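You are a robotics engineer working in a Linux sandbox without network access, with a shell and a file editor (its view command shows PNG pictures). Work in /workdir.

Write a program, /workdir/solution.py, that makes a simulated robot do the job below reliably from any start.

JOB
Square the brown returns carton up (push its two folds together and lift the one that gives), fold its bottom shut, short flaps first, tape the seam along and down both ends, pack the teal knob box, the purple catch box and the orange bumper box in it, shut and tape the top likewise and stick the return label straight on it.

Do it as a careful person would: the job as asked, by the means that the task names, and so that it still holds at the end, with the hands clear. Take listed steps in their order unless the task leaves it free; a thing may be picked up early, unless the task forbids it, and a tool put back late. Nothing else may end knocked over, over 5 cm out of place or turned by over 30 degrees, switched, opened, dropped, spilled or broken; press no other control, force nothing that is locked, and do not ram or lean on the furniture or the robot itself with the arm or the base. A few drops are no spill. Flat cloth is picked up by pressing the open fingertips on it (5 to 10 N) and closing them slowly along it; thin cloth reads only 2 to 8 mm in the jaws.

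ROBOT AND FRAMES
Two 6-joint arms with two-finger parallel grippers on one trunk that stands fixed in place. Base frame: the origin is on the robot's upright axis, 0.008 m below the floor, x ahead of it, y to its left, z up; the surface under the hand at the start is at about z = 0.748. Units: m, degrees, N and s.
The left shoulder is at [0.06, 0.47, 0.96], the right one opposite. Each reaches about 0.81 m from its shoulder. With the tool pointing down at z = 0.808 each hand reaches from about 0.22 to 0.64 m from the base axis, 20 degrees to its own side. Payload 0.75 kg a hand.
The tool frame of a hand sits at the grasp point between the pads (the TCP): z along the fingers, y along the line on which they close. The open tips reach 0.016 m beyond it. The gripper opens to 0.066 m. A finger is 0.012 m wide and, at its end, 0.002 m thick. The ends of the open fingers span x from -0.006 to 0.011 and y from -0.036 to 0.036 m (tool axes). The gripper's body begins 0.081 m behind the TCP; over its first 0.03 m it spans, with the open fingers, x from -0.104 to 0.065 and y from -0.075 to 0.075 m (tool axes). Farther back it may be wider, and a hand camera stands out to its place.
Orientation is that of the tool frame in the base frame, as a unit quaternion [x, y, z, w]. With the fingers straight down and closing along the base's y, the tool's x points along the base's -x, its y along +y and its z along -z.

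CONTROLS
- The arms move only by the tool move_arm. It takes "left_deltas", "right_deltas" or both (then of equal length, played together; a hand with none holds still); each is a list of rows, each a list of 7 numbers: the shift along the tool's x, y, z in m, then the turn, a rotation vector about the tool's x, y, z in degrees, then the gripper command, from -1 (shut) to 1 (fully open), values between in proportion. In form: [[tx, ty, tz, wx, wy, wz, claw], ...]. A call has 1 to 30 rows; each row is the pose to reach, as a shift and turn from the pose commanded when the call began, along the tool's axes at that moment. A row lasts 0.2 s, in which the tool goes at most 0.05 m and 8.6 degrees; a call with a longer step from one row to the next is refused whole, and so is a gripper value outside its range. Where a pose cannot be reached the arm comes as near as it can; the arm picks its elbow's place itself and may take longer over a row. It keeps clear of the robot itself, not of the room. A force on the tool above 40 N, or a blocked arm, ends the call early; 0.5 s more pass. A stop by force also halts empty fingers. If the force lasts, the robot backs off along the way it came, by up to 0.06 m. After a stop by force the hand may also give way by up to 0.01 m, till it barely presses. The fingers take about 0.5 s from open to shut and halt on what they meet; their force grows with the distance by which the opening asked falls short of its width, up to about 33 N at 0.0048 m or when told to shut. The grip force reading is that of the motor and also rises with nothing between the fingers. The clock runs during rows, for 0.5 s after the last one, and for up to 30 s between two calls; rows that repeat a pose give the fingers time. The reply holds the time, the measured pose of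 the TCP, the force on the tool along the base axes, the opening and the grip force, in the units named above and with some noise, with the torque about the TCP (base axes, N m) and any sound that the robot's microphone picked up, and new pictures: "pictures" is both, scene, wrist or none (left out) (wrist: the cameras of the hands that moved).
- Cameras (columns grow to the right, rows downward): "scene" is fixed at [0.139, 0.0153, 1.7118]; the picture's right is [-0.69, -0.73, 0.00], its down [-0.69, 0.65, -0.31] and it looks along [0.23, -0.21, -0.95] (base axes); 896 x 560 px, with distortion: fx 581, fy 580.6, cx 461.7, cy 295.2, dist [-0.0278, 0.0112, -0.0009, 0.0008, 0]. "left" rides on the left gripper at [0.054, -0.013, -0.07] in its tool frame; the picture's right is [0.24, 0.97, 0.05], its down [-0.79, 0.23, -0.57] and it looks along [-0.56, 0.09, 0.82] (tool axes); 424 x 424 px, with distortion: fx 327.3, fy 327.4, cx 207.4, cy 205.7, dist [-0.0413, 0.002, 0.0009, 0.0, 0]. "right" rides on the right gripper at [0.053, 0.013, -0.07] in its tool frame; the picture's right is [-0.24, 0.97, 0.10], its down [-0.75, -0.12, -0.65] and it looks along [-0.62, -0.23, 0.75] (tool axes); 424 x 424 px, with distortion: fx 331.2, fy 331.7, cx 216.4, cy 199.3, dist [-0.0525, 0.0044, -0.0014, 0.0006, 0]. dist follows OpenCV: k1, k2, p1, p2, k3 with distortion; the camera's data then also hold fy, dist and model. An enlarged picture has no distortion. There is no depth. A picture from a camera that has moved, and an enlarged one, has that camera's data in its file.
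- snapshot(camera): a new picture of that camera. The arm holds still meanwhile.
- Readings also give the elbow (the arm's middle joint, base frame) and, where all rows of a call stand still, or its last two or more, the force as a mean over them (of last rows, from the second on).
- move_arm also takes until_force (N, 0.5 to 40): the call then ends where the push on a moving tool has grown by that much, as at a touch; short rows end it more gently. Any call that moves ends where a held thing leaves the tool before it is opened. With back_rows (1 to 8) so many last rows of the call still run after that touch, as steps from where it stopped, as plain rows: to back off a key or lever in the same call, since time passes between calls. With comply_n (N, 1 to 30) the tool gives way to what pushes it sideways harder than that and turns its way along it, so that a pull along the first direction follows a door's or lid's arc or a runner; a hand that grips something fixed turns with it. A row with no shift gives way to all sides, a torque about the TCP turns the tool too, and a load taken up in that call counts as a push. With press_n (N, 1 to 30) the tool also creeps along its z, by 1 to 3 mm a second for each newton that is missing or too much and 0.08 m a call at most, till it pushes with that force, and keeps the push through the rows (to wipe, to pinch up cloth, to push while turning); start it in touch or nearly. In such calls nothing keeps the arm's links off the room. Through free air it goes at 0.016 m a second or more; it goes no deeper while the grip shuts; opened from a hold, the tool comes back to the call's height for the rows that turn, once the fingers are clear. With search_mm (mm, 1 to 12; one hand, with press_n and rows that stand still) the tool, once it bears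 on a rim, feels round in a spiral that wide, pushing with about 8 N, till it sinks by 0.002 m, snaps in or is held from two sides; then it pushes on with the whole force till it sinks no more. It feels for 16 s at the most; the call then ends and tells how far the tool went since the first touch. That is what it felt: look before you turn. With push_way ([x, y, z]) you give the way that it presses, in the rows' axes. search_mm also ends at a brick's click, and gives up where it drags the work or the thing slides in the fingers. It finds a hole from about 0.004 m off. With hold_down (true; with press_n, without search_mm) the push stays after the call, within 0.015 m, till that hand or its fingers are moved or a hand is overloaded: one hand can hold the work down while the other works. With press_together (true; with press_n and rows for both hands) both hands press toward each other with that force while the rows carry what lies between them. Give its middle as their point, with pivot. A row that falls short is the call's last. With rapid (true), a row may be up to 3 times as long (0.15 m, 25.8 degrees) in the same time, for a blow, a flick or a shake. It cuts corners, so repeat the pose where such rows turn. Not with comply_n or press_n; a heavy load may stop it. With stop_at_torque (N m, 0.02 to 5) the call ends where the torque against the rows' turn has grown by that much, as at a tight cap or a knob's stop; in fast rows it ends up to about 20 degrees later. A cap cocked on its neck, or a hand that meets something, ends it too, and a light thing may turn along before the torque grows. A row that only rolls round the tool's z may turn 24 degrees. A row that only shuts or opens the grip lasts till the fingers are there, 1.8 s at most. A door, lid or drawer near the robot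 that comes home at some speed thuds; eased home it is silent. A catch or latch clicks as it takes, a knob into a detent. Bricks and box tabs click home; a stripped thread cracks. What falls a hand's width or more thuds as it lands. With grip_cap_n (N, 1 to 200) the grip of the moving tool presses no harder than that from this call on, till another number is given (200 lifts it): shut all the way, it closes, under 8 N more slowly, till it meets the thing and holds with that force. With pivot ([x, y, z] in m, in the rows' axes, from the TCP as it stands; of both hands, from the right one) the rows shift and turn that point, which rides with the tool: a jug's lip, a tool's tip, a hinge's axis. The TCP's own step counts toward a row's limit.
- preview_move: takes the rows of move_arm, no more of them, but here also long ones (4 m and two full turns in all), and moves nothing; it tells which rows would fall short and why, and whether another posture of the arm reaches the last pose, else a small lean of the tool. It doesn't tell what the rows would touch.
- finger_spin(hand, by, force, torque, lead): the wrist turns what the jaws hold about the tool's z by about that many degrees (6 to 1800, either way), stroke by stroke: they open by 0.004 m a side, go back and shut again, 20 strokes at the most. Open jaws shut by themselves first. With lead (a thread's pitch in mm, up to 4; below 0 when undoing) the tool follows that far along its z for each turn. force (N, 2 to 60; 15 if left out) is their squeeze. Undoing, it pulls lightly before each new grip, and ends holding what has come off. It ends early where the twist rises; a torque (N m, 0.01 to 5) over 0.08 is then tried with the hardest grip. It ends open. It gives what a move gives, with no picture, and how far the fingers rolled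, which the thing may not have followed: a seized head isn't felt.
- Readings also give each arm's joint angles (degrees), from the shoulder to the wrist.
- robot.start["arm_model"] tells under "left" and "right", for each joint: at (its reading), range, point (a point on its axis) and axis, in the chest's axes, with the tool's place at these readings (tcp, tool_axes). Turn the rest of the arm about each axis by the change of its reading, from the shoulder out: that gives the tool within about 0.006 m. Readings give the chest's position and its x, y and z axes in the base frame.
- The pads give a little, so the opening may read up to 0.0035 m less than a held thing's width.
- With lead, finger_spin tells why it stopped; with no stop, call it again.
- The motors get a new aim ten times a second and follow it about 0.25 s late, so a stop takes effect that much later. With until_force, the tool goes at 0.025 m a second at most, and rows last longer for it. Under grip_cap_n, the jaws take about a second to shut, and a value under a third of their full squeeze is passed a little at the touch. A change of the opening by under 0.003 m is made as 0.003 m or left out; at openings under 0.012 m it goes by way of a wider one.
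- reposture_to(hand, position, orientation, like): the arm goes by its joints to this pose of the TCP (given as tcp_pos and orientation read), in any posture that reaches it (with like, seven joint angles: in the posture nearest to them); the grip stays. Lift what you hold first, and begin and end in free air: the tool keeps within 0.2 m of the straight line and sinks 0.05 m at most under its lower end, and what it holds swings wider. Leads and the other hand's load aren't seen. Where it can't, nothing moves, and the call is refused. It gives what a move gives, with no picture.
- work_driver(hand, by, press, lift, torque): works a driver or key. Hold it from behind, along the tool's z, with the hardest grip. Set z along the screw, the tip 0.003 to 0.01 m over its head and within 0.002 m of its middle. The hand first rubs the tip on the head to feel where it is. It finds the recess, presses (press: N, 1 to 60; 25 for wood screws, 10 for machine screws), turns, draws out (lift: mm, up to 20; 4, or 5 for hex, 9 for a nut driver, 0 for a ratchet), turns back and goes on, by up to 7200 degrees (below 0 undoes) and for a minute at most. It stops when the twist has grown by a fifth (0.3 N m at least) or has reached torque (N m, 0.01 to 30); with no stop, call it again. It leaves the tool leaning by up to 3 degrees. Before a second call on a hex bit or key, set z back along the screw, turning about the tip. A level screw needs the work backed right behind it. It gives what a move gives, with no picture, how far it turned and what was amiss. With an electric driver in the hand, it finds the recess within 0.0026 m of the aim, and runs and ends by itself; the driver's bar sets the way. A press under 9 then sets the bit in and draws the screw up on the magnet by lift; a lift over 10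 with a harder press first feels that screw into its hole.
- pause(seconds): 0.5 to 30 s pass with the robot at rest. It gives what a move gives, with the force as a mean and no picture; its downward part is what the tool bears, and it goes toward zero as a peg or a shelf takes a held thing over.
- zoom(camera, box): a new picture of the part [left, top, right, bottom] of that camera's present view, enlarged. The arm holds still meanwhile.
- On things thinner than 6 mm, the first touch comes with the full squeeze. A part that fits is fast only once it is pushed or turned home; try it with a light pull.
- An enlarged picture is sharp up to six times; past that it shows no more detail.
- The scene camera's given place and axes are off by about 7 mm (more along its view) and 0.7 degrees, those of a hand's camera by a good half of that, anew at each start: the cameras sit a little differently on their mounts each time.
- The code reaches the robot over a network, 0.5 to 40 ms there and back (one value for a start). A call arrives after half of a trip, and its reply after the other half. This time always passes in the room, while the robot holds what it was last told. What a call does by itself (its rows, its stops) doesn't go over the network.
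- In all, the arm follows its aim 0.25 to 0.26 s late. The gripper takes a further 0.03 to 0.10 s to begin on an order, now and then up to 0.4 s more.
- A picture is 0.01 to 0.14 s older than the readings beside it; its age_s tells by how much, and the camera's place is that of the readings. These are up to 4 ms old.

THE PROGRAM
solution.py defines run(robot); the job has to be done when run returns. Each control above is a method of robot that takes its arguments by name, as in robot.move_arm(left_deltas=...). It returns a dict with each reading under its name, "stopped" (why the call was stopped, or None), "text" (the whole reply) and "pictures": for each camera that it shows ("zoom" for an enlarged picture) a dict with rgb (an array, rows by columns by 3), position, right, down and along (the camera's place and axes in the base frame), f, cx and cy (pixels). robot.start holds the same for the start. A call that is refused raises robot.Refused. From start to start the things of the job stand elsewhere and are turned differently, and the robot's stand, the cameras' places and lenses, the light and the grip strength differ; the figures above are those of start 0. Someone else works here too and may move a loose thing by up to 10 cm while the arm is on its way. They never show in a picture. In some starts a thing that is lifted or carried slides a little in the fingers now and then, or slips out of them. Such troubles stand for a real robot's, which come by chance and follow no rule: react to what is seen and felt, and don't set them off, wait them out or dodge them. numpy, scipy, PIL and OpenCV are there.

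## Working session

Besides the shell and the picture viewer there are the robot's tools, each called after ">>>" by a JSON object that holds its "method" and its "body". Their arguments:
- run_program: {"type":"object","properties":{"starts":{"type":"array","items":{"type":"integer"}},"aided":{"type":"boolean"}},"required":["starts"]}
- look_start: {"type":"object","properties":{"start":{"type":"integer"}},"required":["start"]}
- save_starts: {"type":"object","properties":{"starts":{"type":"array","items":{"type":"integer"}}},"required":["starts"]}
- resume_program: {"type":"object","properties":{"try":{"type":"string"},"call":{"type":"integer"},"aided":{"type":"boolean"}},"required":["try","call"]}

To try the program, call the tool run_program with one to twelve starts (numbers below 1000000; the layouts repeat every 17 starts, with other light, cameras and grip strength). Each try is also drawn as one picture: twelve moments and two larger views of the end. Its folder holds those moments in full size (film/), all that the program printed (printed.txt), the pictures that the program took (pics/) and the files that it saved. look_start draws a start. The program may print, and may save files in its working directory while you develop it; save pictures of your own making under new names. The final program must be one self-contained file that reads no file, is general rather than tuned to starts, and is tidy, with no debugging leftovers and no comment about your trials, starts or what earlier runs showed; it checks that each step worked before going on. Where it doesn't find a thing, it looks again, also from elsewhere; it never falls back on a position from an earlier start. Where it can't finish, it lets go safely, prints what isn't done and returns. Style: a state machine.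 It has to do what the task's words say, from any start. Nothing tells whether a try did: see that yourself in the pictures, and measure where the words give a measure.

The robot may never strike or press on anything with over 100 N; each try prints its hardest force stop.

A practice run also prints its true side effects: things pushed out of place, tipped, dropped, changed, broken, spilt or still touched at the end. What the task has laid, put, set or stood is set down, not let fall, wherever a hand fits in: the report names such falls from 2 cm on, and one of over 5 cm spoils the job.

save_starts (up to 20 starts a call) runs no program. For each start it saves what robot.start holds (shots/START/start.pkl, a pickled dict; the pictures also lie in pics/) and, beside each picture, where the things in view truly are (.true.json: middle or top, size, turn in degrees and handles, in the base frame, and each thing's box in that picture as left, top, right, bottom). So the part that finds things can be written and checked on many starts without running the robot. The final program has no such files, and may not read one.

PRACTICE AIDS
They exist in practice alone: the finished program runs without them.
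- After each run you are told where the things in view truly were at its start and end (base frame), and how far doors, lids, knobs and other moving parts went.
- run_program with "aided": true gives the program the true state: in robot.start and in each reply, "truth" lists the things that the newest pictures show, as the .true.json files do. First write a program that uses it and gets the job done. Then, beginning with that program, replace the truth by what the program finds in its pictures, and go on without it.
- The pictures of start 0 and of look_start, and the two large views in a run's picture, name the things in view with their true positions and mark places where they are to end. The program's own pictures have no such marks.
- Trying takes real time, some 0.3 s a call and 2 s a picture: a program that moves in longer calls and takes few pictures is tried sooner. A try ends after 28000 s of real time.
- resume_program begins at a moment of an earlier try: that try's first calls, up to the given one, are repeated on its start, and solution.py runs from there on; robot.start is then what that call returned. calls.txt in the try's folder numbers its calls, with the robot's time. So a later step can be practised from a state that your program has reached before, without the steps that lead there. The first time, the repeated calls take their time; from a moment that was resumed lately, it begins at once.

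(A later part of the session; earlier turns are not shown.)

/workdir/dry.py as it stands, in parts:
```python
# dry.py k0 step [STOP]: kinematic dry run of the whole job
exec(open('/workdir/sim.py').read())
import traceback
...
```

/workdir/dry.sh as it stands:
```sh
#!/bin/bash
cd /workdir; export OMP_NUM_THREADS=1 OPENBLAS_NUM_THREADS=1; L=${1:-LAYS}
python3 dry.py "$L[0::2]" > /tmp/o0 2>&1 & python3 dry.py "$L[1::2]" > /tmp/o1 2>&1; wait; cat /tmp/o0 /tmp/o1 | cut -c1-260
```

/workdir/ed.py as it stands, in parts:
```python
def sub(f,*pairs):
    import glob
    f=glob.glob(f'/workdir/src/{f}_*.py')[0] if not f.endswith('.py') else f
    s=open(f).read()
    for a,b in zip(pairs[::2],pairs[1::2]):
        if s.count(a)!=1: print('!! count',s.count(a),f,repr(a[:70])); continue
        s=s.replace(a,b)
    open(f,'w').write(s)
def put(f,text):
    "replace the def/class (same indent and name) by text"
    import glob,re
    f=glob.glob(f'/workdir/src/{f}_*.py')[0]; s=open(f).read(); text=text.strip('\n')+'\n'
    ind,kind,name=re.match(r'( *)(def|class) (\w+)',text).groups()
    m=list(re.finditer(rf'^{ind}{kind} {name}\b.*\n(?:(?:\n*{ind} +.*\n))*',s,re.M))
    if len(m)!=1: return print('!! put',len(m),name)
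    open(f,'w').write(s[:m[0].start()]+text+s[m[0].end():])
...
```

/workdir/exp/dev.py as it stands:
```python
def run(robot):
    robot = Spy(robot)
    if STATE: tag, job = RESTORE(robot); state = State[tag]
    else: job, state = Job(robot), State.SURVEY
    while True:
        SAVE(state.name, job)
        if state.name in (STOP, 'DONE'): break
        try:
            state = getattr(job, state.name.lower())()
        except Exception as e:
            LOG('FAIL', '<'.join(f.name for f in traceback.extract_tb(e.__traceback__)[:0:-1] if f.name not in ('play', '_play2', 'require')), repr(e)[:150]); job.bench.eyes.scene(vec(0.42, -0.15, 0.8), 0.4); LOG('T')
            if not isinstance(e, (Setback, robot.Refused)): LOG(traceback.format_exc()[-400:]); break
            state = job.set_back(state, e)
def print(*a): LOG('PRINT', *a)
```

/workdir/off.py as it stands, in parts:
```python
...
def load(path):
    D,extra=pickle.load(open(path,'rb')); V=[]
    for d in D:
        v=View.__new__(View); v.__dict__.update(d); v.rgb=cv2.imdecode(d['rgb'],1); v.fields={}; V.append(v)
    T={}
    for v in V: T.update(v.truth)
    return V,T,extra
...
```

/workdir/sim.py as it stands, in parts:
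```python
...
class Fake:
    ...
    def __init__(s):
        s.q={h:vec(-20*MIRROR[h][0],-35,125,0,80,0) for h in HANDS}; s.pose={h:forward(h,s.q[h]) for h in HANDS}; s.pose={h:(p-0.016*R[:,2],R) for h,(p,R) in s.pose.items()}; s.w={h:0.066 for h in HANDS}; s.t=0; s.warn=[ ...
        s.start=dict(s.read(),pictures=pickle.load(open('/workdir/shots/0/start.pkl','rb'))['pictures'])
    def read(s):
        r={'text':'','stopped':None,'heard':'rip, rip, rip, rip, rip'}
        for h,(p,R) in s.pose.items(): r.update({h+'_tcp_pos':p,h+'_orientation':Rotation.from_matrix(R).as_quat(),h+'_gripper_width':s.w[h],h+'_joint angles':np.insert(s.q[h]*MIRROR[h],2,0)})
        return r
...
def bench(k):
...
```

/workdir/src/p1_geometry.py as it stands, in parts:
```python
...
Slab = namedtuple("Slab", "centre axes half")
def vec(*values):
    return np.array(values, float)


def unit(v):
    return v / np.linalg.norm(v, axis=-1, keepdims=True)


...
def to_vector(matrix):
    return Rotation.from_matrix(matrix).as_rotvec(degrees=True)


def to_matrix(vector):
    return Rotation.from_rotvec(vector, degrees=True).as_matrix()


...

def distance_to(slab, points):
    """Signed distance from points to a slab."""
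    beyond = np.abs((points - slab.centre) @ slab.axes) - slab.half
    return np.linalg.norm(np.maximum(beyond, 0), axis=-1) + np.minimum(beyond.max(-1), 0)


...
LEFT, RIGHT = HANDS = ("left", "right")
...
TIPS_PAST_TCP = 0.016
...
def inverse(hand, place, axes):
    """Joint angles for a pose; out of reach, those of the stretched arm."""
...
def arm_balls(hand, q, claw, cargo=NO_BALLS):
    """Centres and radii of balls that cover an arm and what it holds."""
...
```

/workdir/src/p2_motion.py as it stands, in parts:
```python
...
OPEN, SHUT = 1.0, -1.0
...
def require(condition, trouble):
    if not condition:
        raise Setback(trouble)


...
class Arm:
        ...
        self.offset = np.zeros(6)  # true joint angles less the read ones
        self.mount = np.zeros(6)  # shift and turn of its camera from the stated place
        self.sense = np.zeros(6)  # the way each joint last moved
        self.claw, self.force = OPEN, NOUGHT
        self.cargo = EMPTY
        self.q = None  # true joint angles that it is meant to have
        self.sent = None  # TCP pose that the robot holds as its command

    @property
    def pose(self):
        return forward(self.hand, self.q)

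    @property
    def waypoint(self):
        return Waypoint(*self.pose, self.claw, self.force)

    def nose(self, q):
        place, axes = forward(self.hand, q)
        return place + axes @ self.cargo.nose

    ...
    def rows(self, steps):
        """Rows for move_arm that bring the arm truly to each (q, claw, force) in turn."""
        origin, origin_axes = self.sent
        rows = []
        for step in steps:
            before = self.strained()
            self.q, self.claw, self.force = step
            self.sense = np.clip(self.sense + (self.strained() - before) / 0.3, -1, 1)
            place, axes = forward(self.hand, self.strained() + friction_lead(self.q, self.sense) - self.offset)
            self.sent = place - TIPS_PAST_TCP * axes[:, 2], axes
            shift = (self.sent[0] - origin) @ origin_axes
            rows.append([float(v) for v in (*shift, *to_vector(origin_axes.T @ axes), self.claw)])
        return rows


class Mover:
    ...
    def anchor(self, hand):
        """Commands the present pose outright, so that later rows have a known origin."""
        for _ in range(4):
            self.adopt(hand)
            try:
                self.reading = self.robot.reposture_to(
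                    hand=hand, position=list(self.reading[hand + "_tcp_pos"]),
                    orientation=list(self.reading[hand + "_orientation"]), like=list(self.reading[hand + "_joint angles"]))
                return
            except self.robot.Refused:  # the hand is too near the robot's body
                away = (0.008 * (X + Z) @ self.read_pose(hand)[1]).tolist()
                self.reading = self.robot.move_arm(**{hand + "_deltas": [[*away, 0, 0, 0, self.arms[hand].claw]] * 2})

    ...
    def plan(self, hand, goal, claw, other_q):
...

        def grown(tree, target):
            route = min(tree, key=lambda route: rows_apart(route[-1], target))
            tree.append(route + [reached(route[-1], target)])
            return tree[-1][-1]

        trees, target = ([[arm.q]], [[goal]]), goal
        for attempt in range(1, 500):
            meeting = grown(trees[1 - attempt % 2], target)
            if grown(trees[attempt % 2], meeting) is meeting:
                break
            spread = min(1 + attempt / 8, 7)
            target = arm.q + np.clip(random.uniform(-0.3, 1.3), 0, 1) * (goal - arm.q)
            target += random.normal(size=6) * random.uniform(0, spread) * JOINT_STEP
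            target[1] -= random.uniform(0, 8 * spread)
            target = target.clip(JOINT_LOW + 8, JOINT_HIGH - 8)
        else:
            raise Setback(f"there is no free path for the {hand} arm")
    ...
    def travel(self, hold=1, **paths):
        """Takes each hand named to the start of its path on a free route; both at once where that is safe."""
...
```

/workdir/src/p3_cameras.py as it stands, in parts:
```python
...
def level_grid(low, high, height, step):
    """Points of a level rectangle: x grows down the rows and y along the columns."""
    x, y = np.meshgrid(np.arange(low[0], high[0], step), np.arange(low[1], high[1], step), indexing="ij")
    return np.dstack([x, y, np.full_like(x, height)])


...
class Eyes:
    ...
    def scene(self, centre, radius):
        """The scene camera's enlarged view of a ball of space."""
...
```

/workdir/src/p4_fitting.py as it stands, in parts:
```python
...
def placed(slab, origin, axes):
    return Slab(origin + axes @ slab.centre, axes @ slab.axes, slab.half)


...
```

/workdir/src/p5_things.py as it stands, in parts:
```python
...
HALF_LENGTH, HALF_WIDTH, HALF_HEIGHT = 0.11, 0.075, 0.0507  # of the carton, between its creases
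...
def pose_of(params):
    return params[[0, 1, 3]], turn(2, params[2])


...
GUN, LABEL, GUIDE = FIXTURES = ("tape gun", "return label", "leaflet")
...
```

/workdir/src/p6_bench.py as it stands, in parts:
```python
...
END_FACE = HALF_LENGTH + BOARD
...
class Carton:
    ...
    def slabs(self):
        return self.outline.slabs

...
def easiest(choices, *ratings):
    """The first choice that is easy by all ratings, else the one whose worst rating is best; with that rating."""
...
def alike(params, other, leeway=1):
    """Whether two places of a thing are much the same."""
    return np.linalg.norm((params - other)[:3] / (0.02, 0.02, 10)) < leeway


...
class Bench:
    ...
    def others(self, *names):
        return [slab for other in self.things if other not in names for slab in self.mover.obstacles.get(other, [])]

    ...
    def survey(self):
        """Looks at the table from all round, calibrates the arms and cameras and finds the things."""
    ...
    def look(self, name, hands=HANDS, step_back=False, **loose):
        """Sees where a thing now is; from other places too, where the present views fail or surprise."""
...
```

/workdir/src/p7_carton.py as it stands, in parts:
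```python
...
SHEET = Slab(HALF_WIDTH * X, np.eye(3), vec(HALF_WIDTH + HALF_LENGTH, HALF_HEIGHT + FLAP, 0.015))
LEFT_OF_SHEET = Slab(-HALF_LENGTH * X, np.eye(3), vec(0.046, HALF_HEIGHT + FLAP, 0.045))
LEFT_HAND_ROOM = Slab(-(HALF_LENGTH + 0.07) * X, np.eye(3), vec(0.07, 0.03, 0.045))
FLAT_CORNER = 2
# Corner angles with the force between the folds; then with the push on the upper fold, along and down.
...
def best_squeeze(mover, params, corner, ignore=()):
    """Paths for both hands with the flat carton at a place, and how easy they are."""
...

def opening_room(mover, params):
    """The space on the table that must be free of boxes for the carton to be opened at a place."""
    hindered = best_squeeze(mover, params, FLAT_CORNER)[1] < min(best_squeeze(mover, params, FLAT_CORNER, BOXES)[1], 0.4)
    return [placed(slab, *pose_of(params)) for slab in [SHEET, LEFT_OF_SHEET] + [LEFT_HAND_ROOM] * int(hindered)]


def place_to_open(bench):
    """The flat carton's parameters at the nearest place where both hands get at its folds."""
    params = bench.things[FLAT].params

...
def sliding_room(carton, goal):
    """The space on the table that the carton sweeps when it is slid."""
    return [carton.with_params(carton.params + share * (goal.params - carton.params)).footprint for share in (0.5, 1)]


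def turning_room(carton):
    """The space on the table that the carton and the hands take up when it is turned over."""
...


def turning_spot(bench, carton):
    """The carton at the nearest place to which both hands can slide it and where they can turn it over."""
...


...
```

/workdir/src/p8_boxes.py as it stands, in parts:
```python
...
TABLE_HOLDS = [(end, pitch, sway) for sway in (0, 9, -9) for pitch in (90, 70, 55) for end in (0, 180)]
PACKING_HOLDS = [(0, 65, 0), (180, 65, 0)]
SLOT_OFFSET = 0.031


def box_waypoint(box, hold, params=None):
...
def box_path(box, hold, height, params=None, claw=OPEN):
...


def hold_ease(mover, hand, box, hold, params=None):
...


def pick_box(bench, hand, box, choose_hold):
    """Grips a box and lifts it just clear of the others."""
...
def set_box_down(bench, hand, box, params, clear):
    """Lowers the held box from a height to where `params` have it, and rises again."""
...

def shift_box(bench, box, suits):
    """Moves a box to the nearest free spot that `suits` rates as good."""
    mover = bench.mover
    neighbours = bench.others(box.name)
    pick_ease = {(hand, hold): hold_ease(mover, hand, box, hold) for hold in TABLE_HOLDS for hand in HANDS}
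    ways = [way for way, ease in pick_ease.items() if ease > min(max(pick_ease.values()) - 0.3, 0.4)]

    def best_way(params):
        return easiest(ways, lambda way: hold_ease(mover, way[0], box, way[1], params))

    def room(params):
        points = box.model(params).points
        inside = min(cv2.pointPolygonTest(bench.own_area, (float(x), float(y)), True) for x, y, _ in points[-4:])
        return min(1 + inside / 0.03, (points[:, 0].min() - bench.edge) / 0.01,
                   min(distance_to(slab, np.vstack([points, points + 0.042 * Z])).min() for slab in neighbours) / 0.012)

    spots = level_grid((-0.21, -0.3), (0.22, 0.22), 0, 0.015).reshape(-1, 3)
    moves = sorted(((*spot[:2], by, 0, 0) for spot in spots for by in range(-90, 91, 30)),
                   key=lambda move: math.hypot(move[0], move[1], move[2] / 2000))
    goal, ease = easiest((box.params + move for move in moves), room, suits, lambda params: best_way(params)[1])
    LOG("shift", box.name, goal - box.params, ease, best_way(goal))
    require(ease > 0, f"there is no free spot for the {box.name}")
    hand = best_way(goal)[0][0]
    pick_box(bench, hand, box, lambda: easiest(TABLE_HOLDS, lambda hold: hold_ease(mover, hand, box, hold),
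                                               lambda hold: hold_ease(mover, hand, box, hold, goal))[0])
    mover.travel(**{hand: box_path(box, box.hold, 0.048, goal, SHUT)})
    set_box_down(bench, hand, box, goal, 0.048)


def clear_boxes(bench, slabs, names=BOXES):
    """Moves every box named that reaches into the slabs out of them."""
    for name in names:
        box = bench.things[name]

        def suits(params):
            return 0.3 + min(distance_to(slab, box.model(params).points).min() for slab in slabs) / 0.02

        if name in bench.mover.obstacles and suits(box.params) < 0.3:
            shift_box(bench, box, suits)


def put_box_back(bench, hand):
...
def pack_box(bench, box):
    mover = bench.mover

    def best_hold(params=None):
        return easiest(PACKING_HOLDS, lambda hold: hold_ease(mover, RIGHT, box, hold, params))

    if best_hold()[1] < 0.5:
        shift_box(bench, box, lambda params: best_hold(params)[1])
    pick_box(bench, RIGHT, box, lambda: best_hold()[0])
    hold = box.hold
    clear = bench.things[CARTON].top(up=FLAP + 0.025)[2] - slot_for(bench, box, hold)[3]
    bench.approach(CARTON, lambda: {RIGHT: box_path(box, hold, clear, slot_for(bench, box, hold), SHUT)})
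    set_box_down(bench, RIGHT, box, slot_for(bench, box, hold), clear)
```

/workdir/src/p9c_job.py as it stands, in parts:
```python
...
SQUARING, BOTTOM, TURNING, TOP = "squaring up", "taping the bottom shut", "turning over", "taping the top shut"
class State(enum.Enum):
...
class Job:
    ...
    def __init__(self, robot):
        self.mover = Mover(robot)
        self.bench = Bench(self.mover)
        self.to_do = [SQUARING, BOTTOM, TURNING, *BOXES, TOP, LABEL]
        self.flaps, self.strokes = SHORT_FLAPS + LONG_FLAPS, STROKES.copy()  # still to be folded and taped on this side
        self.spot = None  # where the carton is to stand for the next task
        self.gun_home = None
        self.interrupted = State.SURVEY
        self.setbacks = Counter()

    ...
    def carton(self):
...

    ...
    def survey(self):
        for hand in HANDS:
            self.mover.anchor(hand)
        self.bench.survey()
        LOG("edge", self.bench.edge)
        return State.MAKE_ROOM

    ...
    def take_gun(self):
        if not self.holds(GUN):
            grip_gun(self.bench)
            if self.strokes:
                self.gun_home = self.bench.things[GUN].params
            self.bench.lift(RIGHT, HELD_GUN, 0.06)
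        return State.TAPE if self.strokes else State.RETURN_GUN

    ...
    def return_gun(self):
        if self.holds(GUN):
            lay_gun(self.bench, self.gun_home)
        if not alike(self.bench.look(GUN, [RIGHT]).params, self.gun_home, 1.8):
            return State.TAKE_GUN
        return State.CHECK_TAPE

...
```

```bash
cd /workdir && cat > _e.py <<'EOF'
from ed import *
import re,glob
for f in glob.glob('src/p*.py'):
    s=open(f).read(); t=re.sub(r'\.footprint\b(?!\()','.footprint()',s)
    if t!=s: open(f,'w').write(t)
sub('p6','''    @property
    def footprint(self):
        """The space that it takes up when standing, with some to spare."""
        return Slab(self.centre, self.axes, vec(END_FACE + 0.02, HALF_WIDTH + 0.02, 0.2))''','''    def footprint(self, spare=0.02):
        """The space that it takes up when standing, with some to spare."""
        return Slab(self.centre, self.axes, vec(END_FACE + spare, HALF_WIDTH + spare, 0.2))''')
sub('p7','LEFT_HAND_ROOM = Slab(-(HALF_LENGTH + 0.07) * X, np.eye(3), vec(0.07, 0.03, 0.045))\n','')
put('p7','''def opening_room(mover, params):
    """The space on the table that must be free of boxes for the carton to be opened at a place."""
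    (paths, ease), (free_paths, free_ease) = (best_squeeze(mover, params, FLAT_CORNER, ignore) for ignore in ((), BOXES))
    hand = (paths if ease >= min(free_ease, 0.4) else free_paths)[LEFT][3]
    origin, axes = pose_of(params)
    balls = zip(*arm_balls(LEFT, inverse(LEFT, hand.place, hand.axes), SHUT))
    return ([placed(slab, origin, axes) for slab in (SHEET, LEFT_OF_SHEET)]
            + [Slab(centre, axes, np.full(3, radius)) for centre, radius in balls if centre[2] - radius < origin[2] + 0.05])
''')
sub('p8','np.vstack([points, points + 0.042 * Z])','np.vstack([points - 0.01 * Z, points + 0.042 * Z])',
 'level_grid((-0.21, -0.3), (0.22, 0.22), 0, 0.015)','level_grid((-0.21, -0.45), (0.28, 0.22), 0, 0.015)',
 'require(ease > 0, f"there is no free spot','require(ease > 0.1, f"there is no free spot',
 'SLOT_OFFSET = 0.031\n','SLOT_OFFSET = 0.031\nHAND_ROOM = 0.05  # between the carton and a box, for that to be picked up\n')
sub('p9','lambda carton: [carton.footprint()], functools','lambda carton: [carton.footprint(HAND_ROOM)], functools')
sub('p9c','''            room = [stand.footprint(), self.spot.footprint()]
            if task == BOTTOM:
                later = turning_spot(bench, self.spot)
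                room += sliding_room(self.spot, later) + turning_room(later)
            clear_boxes(bench, room)
''','''            clear_boxes(bench, [stand.footprint(), self.spot.footprint(HAND_ROOM)])
''')
EOF
./B DONE && time ./dry.sh | grep -v "spot \|drag\|pinch"
```

```text
built
LAYOUT 0
    shift purp [-0.    -0.015  0.   ] 0.9 ('left', (0, 90, 0))
    shift oran [ 0.015 -0.015  0.   ] 1.0 ('left', (0, 90, 0))
    robot s 961 cpu 11
LAYOUT 2
    shift teal [ 0.015 -0.015  0.   ] 0.6 ('left', (0, 90, 0))
    shift purp [-0.045 -0.09  30.   ] 0.8 ('left', (0, 90, 0))
    shift oran [ 0.045 -0.135 60.   ] 0.6 ('left', (180, 90, 0))
    PACK ['l: q3 134 q3=139@0 shoul -4@0b18'] 4
    robot s 1009 cpu 17
LAYOUT 4
    shift purp [-0.     0.015 30.   ] 0.6 ('left', (180, 90, 0))
    shift teal [-0.   -0.06 60.  ] 0.8 ('left', (0, 90, 0))
    shift purp [ -0.045  -0.105 -60.   ] 0.6 ('left', (0, 90, 0))
    shift oran [ -0.03   -0.165 -30.   ] 0.6 ('left', (0, 90, 0))
    TAPE ['l: q3 71 q2=45@3 orang 4@3b0 WIND'] 1
    robot s 1027 cpu 25
LAYOUT 6
    shift teal [-0.015 -0.03   0.   ] 0.7 ('left', (0, 90, 0))
    shift purp [ -0.   0. -30.] 0.7 ('left', (0, 90, 9))
    robot s 974 cpu 11
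LAYOUT 8
    shift teal [ -0.015   0.045 -60.   ] 0.7 ('left', (0, 90, 0))
    shift purp [-0.     0.015 30.   ] 0.7 ('left', (180, 90, 0))
    shift teal [-0.   -0.03 60.  ] 0.7 ('left', (0, 90, 0))
    shift purp [ -0.045  -0.12  -90.   ] 0.7 ('left', (180, 70, 0))
    shift oran [-0.03  -0.105 30.   ] 0.6 ('left', (0, 90, 0))
    robot s 1038 cpu 19
LAYOUT 10
    shift teal [-0.015  0.03   0.   ] 0.7 ('left', (0, 90, 0))
    shift teal [-0.  0. 60.] 0.7 ('left', (0, 90, 0))
    shift purp [ -0.165  -0.015 -60.   ] 0.9 ('left', (180, 70, 0))
    shift oran [ -0.03   -0.075 -90.   ] 0.6 ('left', (0, 90, 0))
    robot s 1039 cpu 27
LAYOUT 12
    shift teal [  0.105   0.105 -60.   ] 0.6 ('left', (0, 90, 0))
    shift purp [ 0.09  -0.045  0.   ] 0.6 ('right', (0, 55, 0))
    shift teal [ -0.015  -0.045 -30.   ] 0.7 ('left', (0, 90, 0))
    shift purp [ -0.   0. -30.] 0.7 ('right', (0, 70, 9))
    shift oran [-0.    -0.015 30.   ] 0.9 ('left', (0, 90, 0))
    robot s 1044 cpu 16
LAYOUT 14
    shift teal [ 0.225 -0.45  60.   ] 0.5 ('right', (180, 70, -9))
    MAKE_ROOM ['r: q3 91 q2=38@1 tape  -30@1b19'] 7
    TAKE_GUN ['r: q3 116 q2=28@0 teal  -30@0b28'] 0
    RETURN_GUN ['r: q3 116 q2=31@2 teal  -40@2b27'] 1
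    PACK ['r: q3 94 q2=33@1 tape  -30@0b19'] 0
    shift purp [ -0.045  -0.075 -30.   ] 0.7 ('left', (0, 90, 9))
    shift oran [ -0.03  -0.03 -30.  ] 0.6 ('left', (0, 90, 0))
    robot s 994 cpu 21
LAYOUT 16
    shift purp [-0.  0. 60.] 0.8 ('left', (180, 70, 0))
    shift teal [ -0.015  -0.18  -30.   ] 0.5 ('left', (0, 70, 0))
    shift purp [-0.045 -0.06  30.   ] 0.8 ('left', (180, 70, 9))
    shift oran [-0.   -0.03 30.  ] 0.9 ('left', (0, 90, 0))
    robot s 1021 cpu 27
LAYOUT 1
    shift oran [-0.09  0.06  0.  ] 0.6 ('right', (0, 55, 0))
    shift teal [-0.165  0.03  60.   ] 0.6 ('left', (0, 70, 0))
    shift purp [ -0.105  -0.06  -90.   ] 0.6 ('left', (0, 90, 0))
    shift oran [-0.  0. 30.] 0.7 ('left', (0, 90, 0))
    robot s 1042 cpu 29
LAYOUT 3
    shift purp [  0.015   0.045 -60.   ] 0.6 ('left', (0, 70, 0))
    shift teal [ -0.015  -0.03  -60.   ] 0.8 ('left', (0, 90, 0))
    shift purp [-0.045 -0.075 60.   ] 0.6 ('left', (0, 90, 0))
    shift oran [-0.03  -0.105 60.   ] 0.7 ('left', (0, 90, 0))
    robot s 1042 cpu 19
LAYOUT 5
    shift teal [ -0.03   0.   -90.  ] 0.8 ('right', (0, 90, 0))
    shift teal [ 0.015 -0.39  60.   ] 0.6 ('right', (180, 70, 9))
    shift purp [-0.015 -0.015  0.   ] 0.7 ('left', (180, 70, -9))
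    PACK ['l: q3 61 q2=54@1 retur -0@1b2'] 1
    TAPE ['l: q3 66 q2=48@3 orang 2@3b0 WIND'] 1
    robot s 994 cpu 21
LAYOUT 7
    shift teal [-0.015  0.06   0.   ] 0.6 ('left', (0, 90, 0))
    shift purp [ 0.015  0.    30.   ] 1.0 ('left', (180, 70, 0))
    shift teal [ -0.015  -0.045 -60.   ] 0.9 ('left', (0, 90, 0))
    shift purp [ -0.105  -0.045 -60.   ] 0.7 ('left', (180, 70, 0))
    shift oran [ -0.045  -0.12  -30.   ] 0.7 ('left', (0, 90, 0))
    robot s 1057 cpu 20
LAYOUT 9
    shift teal [0.075 0.03  0.   ] 0.7 ('left', (0, 90, 0))
    shift teal [ 0.075 -0.03  60.   ] 0.7 ('left', (180, 70, 0))
    shift purp [-0.045 -0.09   0.   ] 0.7 ('left', (0, 90, 0))
    shift oran [-0.015 -0.06   0.   ] 0.7 ('left', (0, 90, 0))
    robot s 1014 cpu 19
LAYOUT 11
    shift purp [ -0.     0.03 -60.  ] 0.4 ('left', (180, 90, -9))
    MAKE_ROOM ['l: q3 76 q2=45@1 retur 3@1b2'] 7
    shift teal [-0.  0. 30.] 1 ('left', (0, 90, 0))
    shift purp [-0.03  -0.045  0.   ] 0.8 ('left', (0, 70, 0))
    shift oran [-0.045 -0.06  60.   ] 0.8 ('left', (0, 90, 0))
    robot s 1024 cpu 20
LAYOUT 13
    shift oran [-0.03   0.015 30.   ] 0.3 ('left', (0, 90, 9))
    shift teal [ -0.03  -0.15 -30.  ] -0.0 ('left', (0, 55, 0))
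    robot s 542 cpu 41
LAYOUT 15
    shift teal [  0.24   -0.045 -90.   ] 0.9 ('right', (180, 70, 0))
    SET_IN_PLACE [] 22
    shift purp [-0.09  -0.405 30.   ] 0.7 ('right', (0, 70, 9))
    shift teal [ -0.15   0.18 -60.  ] 0.6 ('right', (180, 70, -9))
    SET_IN_PLACE ['ROW right 0.051 6.5', 'r: q3 54 q2=58@1 leafl 0@1b6'] 6
    shift teal [-0.015  0.    30.   ] 0.7 ('left', (0, 90, 0))
    shift oran [0.03 0.   0.  ] 0.9 ('left', (0, 90, -9))
    PACK ['l: q3 61 q6=-169@0 shoul -0@1b3'] 1
    TAPE ['l: q3 66 q2=51@3 orang 4@3b0 WIND'] 1
    robot s 1071 cpu 54
real	3m46.501s
user	6m41.532s
sys	0m0.172s
```

```bash
cd /workdir && ls shots/13/pics; python3 - <<'EOF'
import json,glob
t=json.load(open(glob.glob('shots/13/pics/*scene.true.json')[0]))
T=t if isinstance(t,list) else t.get('things',t)
for x in T: print(str(x)[:170])
EOF
```

```text
000_left.json
000_left.png
000_left.true.json
000_right.json
000_right.png
000_right.true.json
000_scene.json
000_scene.png
000_scene.true.json
{'name': 'brown returns carton', 'centre': [0.429, -0.13, 0.74], 'size': [0.22, 0.101, 0.004], 'yaw': -95.0, 'tilt': 0, 'foot_top_z': [0.738, 0.741], 'box': [390, 334, 50
{'name': 'teal knob box', 'centre': [0.383, 0.149, 0.757], 'size': [0.095, 0.055, 0.038], 'yaw': -165.0, 'tilt': 0, 'foot_top_z': [0.738, 0.776], 'box': [289, 422, 337, 4
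{'name': 'brown returns carton inside', 'top': [0.385, -0.127, 0.816], 'size': [0.208, 0.138], 'yaw': -95.0}
{'name': 'purple catch box', 'centre': [0.495, 0.078, 0.756], 'size': [0.106, 0.053, 0.036], 'yaw': -95.0, 'tilt': 0, 'foot_top_z': [0.738, 0.774], 'box': [291, 332, 370,
{'name': 'orange bumper box', 'centre': [0.374, 0.044, 0.754], 'size': [0.084, 0.047, 0.032], 'yaw': 146.0, 'tilt': 0, 'foot_top_z': [0.738, 0.769], 'box': [373, 390, 409
{'name': 'return label', 'centre': [0.609, 0.075, 0.813], 'size': [0.076, 0.114, 0.0], 'yaw': -86.0, 'tilt': 0, 'foot_top_z': [0.812, 0.814], 'box': [247, 252, 331, 337]}
{'name': 'brown returns carton back wall', 'centre': [0.417, -0.28, 0.749], 'moves': 'turns', 'axis': [-1.0, 0.08, 0.0], 'pivot': [0.408, -0.389, 0.747], 'now': 178.0, 's
{'name': 'brown returns carton back bottom flap', 'centre': [0.328, -0.272, 0.749], 'handles': [[0.296, -0.305, 0.749]], 'moves': 'turns', 'axis': [-0.08, -1.0, 0.0], 'pi
{'name': 'brown returns carton back top flap', 'centre': [0.505, -0.287, 0.749], 'handles': [[0.535, -0.29, 0.749]], 'moves': 'turns', 'axis': [0.08, 1.0, 0.0], 'pivot': 
{'name': 'brown returns carton front bottom flap', 'centre': [0.341, -0.123, 0.74], 'handles': [[0.314, -0.085, 0.74]], 'moves': 'turns', 'axis': [0.08, 1.0, 0.0], 'pivot
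{'name': 'brown returns carton left wall', 'centre': [0.432, -0.096, 0.746], 'moves': 'turns', 'axis': [-1.0, 0.08, 0.0], 'pivot': [0.426, -0.17, 0.747], 'now': 2.0, 'shu
{'name': 'brown returns carton left bottom flap', 'centre': [0.348, -0.088, 0.746], 'handles': [[0.316, -0.11, 0.747]], 'moves': 'turns', 'axis': [-0.08, -1.0, 0.03], 'pi
{'name': 'brown returns carton front top flap', 'centre': [0.518, -0.138, 0.74], 'handles': [[0.548, -0.14, 0.74]], 'moves': 'turns', 'axis': [-0.08, -1.0, 0.0], 'pivot':
{'name': 'brown returns carton left top flap', 'centre': [0.517, -0.103, 0.746], 'handles': [[0.547, -0.105, 0.746]], 'moves': 'turns', 'axis': [0.08, 1.0, -0.03], 'pivot
{'name': 'door panel', 'centre': [0.387, 0.247, 0.753], 'size': [0.105, 0.059, 0.006], 'yaw': 9.0, 'tilt': 0, 'foot_top_z': [0.75, 0.756], 'box': [229, 448, 298, 532]}
{'name': 'red tape gun', 'centre': [0.494, -0.486, 0.767], 'size': [0.307, 0.125, 0.058], 'yaw': 47.0, 'tilt': 0, 'foot_top_z': [0.738, 0.796], 'handles': [[0.444, -0.566
```

```bash
cd /workdir && cat > /tmp/t.py <<'EOF'
exec(open('/workdir/sim.py').read())
def LOG(*a): pass
IM=[]
for k in (13,14,15,11,5,16):
    b=bench(k); P=pickle.load(open(f'shots/{k}/start.pkl','rb'))['pictures']['scene']
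    G=level_grid((0.15,-0.7),(0.75,0.5),b.table,0.002)[::-1,::-1]
    d=G-np.array(P['position']); z=d@np.array(P['along']); u=P['cx']+P['f']*(d@np.array(P['right']))/z; v=P['cy']+P['f']*(d@np.array(P['down']))/z
    im=cv2.remap(np.ascontiguousarray(P['rgb'][...,::-1]),u.astype('f4'),v.astype('f4'),1)
    A=b.own_area[:,0]; cv2.polylines(im,[np.c_[(0.5-A[:,1])*500,(0.75-A[:,0])*500].astype(np.int32)],True,(255,0,0),1); cv2.putText(im,str(k),(5,20),0,0.7,(0,0,255),2); IM.append(im)
cv2.imwrite('v/a.jpg',np.vstack([np.hstack(IM[i:i+2]) for i in (0,2,4)]))
EOF
python3 /tmp/t.py
```

```text
(no output)
```

View /workdir/v/a.jpg

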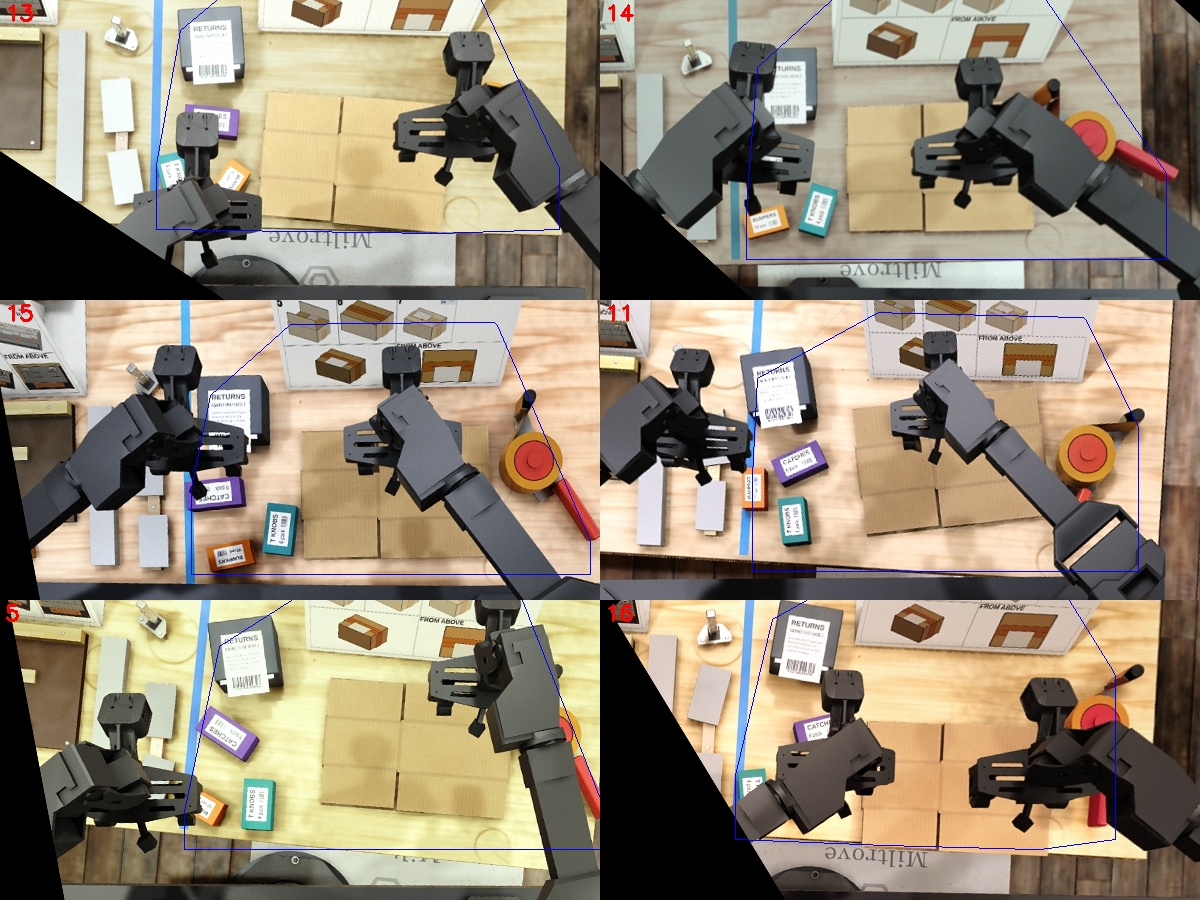

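```bash
cd /workdir && cat > _e.py <<'EOF'
from ed import *
sub('p1','def distance_to(slab, points):','''def grown(slab, by):
    return slab._replace(half=slab.half + by)


def distance_to(slab, points):''','def unit(','''def limited(vector, length):
    return vector * length / max(np.linalg.norm(vector), length)


def unit(''')
sub('p2','''            self.sent = place - TIPS_PAST_TCP * axes[:, 2], axes
            shift = (self.sent[0] - origin) @ origin_axes
            rows.append([float(v) for v in (*shift, *to_vector(origin_axes.T @ axes), self.claw)])''',
'''            last, last_axes = self.sent
            place, axes = self.sent = (last + limited(place - TIPS_PAST_TCP * axes[:, 2] - last, 0.049),
                                       last_axes @ to_matrix(limited(to_vector(last_axes.T @ axes), 8.5)))
            rows.append([float(v) for v in (*(place - origin) @ origin_axes, *to_vector(origin_axes.T @ axes), self.claw)])''',
'def grown(tree, target)','def extend(tree, target)','meeting = grown(','meeting = extend(','if grown(trees','if extend(trees')
put('p8','''def shift_box(bench, box, suits):
    """Moves a box to the nearest free spot that `suits` rates as good."""
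    mover = bench.mover
    goal, hand, ease = free_spot(bench, box, suits)
    LOG("shift", box.name, goal - box.params, ease, [hand])
    require(ease > 0.1, f"there is no free spot for the {box.name}")
    pick_box(bench, hand, box, lambda: easiest(TABLE_HOLDS, lambda hold: hold_ease(mover, hand, box, hold),
                                               lambda hold: hold_ease(mover, hand, box, hold, goal))[0])
    mover.travel(**{hand: box_path(box, box.hold, 0.048, goal, SHUT)})
    set_box_down(bench, hand, box, goal, 0.048)
''')
sub('p8','def shift_box(','''def free_spot(bench, box, suits):
    """The nearest free spot for a box that `suits` rates as good, the hand to take it there, and how easy that is."""
    mover = bench.mover
    neighbours = bench.others(box.name, GUN) + [grown(slab, 0.04) for slab in bench.things[GUN].slabs]
    pick_ease = {(hand, hold): hold_ease(mover, hand, box, hold) for hold in TABLE_HOLDS for hand in HANDS}
    ways = [way for way, ease in pick_ease.items() if ease > min(max(pick_ease.values()) - 0.3, 0.4)]

    def best_way(params):
        return easiest(ways, lambda way: hold_ease(mover, way[0], box, way[1], params))

    def room(params):
        origin, axes = pose_of(params)
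        points = origin + level_grid((-1, -1), (1.1, 1.1), 1, 0.4).reshape(-1, 3) * box.slabs[0].half @ axes.T
        inside = min(cv2.pointPolygonTest(bench.own_area, (float(x), float(y)), True) for x, y, _ in points[::5])
        return min(1 + inside / 0.03, (points[:, 0].min() - bench.edge) / 0.01,
                   min(distance_to(slab, np.vstack([points, points + 0.06 * Z])).min() for slab in neighbours) / 0.012)

    spots = level_grid((-0.21, -0.45), (0.28, 0.22), 0, 0.015).reshape(-1, 3)
    moves = sorted(((*spot[:2], by, 0, 0) for spot in spots for by in range(-90, 91, 30)),
                   key=lambda move: math.hypot(move[0], move[1], move[2] / 2000))
    goal, ease = easiest((box.params + move for move in moves), room, suits, lambda params: best_way(params)[1])
    return goal, best_way(goal)[0][0], ease


def shift_box(''','''    if best_hold()[1] < 0.5:
        shift_box(bench, box, lambda params: best_hold(params)[1])
''','''    def handy(params=None):
        return best_hold(params)[1]

    if handy() < 0.5:
        if free_spot(bench, box, handy)[2] < 0.25:
            later = BOXES[BOXES.index(box.name) + 1:]
            in_the_way = {name: mover.obstacles.pop(name) for name in later}
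            body, = box.model(free_spot(bench, box, handy)[0]).slabs
            mover.obstacles.update(in_the_way)
            clear_boxes(bench, [grown(body, 0.015)], later)
        shift_box(bench, box, handy)
''')
EOF
./B DONE && time ./dry.sh '[13,14,15,11,16,1]'| grep -v "  spot \|drag\|pinch"
```

```text
built
LAYOUT 13
    shift oran [-0.03   0.015 30.   ] 0.3 left
    MAKE_ROOM [] 17
    shift oran [  0.12  -0.09 -90.  ] 1.0 left
    shift teal [-0.015 -0.075 30.   ] 0.8 left
    PACK [] 22
    shift purp [ -0.09  -0.03 -30.  ] 0.6 left
    PACK ['l: q3 56 q2=55@1 retur 2@1b6'] 4
    shift oran [ -0.06   0.09 -30.  ] 0.7 left
    robot s 1063 cpu 64
LAYOUT 15
    shift teal [  0.225  -0.045 -90.   ] 0.8 right
    shift teal [ 0.015 -0.24   0.   ] 0.9 right
    FAIL SET_IN_PLACE [] require:22 < pick_box:34 < shift_box:88 < clear_boxes:103 < set_in_place:125 Setback("the teal knob box has come to lie out of the right hand's reach")
    robot s 147 cpu 32
LAYOUT 16
    shift purp [-0.  0. 60.] 0.8 left
    shift teal [ -0.015  -0.18  -30.   ] 0.5 left
    PACK [] 25
    shift purp [-0.045 -0.06  30.   ] 0.8 left
    shift oran [-0.   -0.03 30.  ] 0.9 left
    robot s 1021 cpu 43
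LAYOUT 14
    shift teal [ 0.24 -0.09 30.  ] 0.7 right
    shift teal [-0.15  0.06  0.  ] 0.6 right
    PACK ['r: q3 49 q2=62@1 retur 32@1b3'] 8
    shift purp [ -0.045  -0.075 -30.   ] 0.7 left
    shift oran [ -0.03  -0.03 -30.  ] 0.6 left
    robot s 1008 cpu 30
LAYOUT 11
    shift purp [-0.015  0.03  60.   ] 0.4 left
    shift teal [-0.015  0.    30.   ] 1 left
    shift purp [-0.015 -0.045 60.   ] 0.8 left
    shift oran [-0.045 -0.06  60.   ] 0.8 left
    robot s 1025 cpu 25
LAYOUT 1
    shift oran [-0.09  0.06  0.  ] 0.6 right
    shift teal [-0.165  0.03  60.   ] 0.6 left
    PACK [] 27
    shift purp [ -0.105  -0.06  -90.   ] 0.8 left
    shift oran [-0.  0. 30.] 0.7 left
    robot s 1041 cpu 50
real	2m20.437s
user	4m5.656s
sys	0m0.302s
```

```bash
cd /workdir && cat > _e.py <<'EOF'
from ed import *
put('p8','''def clear_boxes(bench, slabs, names=BOXES):
    """Moves every box named that reaches into the slabs out of them, if possible to either side of the work."""
    for name in names:
        box = bench.things[name]

        def suits(params):
            gap = min(distance_to(slab, box.model(params).points).min() for slab in slabs)
            return min(0.3 + gap / 0.02, 0.4 if -0.37 < params[1] < -0.04 else 1)

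        if name in bench.mover.obstacles and suits(box.params) < 0.3:
            shift_box(bench, box, suits)
''')
EOF
./B DONE && time ./dry.sh '[14,15,5,12]'| grep -v "  spot \|drag\|pinch"
```

```text
built
LAYOUT 14
    shift teal [ 0.24 -0.09 30.  ] 0.7 right
    shift teal [-0.15  0.06  0.  ] 0.6 right
    PACK ['r: q3 49 q2=62@1 retur 32@1b3'] 9
    shift purp [ -0.045  -0.075 -30.   ] 0.7 left
    shift oran [ -0.03  -0.03 -30.  ] 0.6 left
    robot s 1008 cpu 33
LAYOUT 5
    shift teal [ -0.03   0.   -90.  ] 0.8 right
    shift teal [ 0.015 -0.39  60.   ] 0.6 right
    shift purp [-0.015 -0.015  0.   ] 0.7 left
    PACK ['l: q3 61 q2=54@1 retur -0@1b2'] 1
    TAPE ['l: q3 66 q2=48@3 orang 2@3b0 WIND'] 1
    robot s 994 cpu 25
LAYOUT 15
    shift teal [  0.225  -0.315 -90.   ] 0.7 right
    SET_IN_PLACE [] 25
    shift purp [-0.075 -0.435 30.   ] 0.8 right
    shift oran [0.03 0.   0.  ] 0.9 left
    PACK ['l: q3 61 q6=-169@0 shoul -0@1b3'] 1
    TAPE ['l: q3 66 q2=51@3 orang 4@3b0 WIND'] 1
    robot s 1030 cpu 54
LAYOUT 12
    shift teal [  0.105   0.105 -60.   ] 0.6 left
    shift purp [ 0.09  -0.045  0.   ] 0.6 right
    shift teal [ -0.015  -0.045 -30.   ] 0.7 left
    shift purp [ -0.   0. -30.] 0.7 right
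    shift oran [-0.    -0.015 30.   ] 0.9 left
    robot s 1044 cpu 18
real	1m13.428s
user	2m10.578s
sys	0m0.392s
```

```bash
cd /workdir && cat > _e.py <<'EOF'
from ed import *
sub('p9c','''            if self.strokes:
                self.gun_home = self.bench.things[GUN].params
''','''            found = self.bench.things[GUN].params
            if self.gun_left_at is not None and not alike(found, self.gun_left_at):
                self.gun_home = found  # someone else has given it a new place
            self.gun_left_at = None
''','''        if not alike(self.bench.look(GUN, [RIGHT]).params, self.gun_home, 1.8):
            return State.TAKE_GUN
''','''        found = self.bench.look(GUN, [RIGHT]).params
        if not alike(found, self.gun_home, 1.8):
            return State.TAKE_GUN
        self.gun_left_at = found
''','self.gun_home = None\n','self.gun_home = self.gun_left_at = None\n','''        self.bench.survey()
''','''        self.bench.survey()
        self.gun_home = self.gun_left_at = self.bench.things[GUN].params
''')
EOF
sed -i 's/    while True:/    for _ in range(130):/' exp/dev.py; ./B DONE
```

```text
built
```

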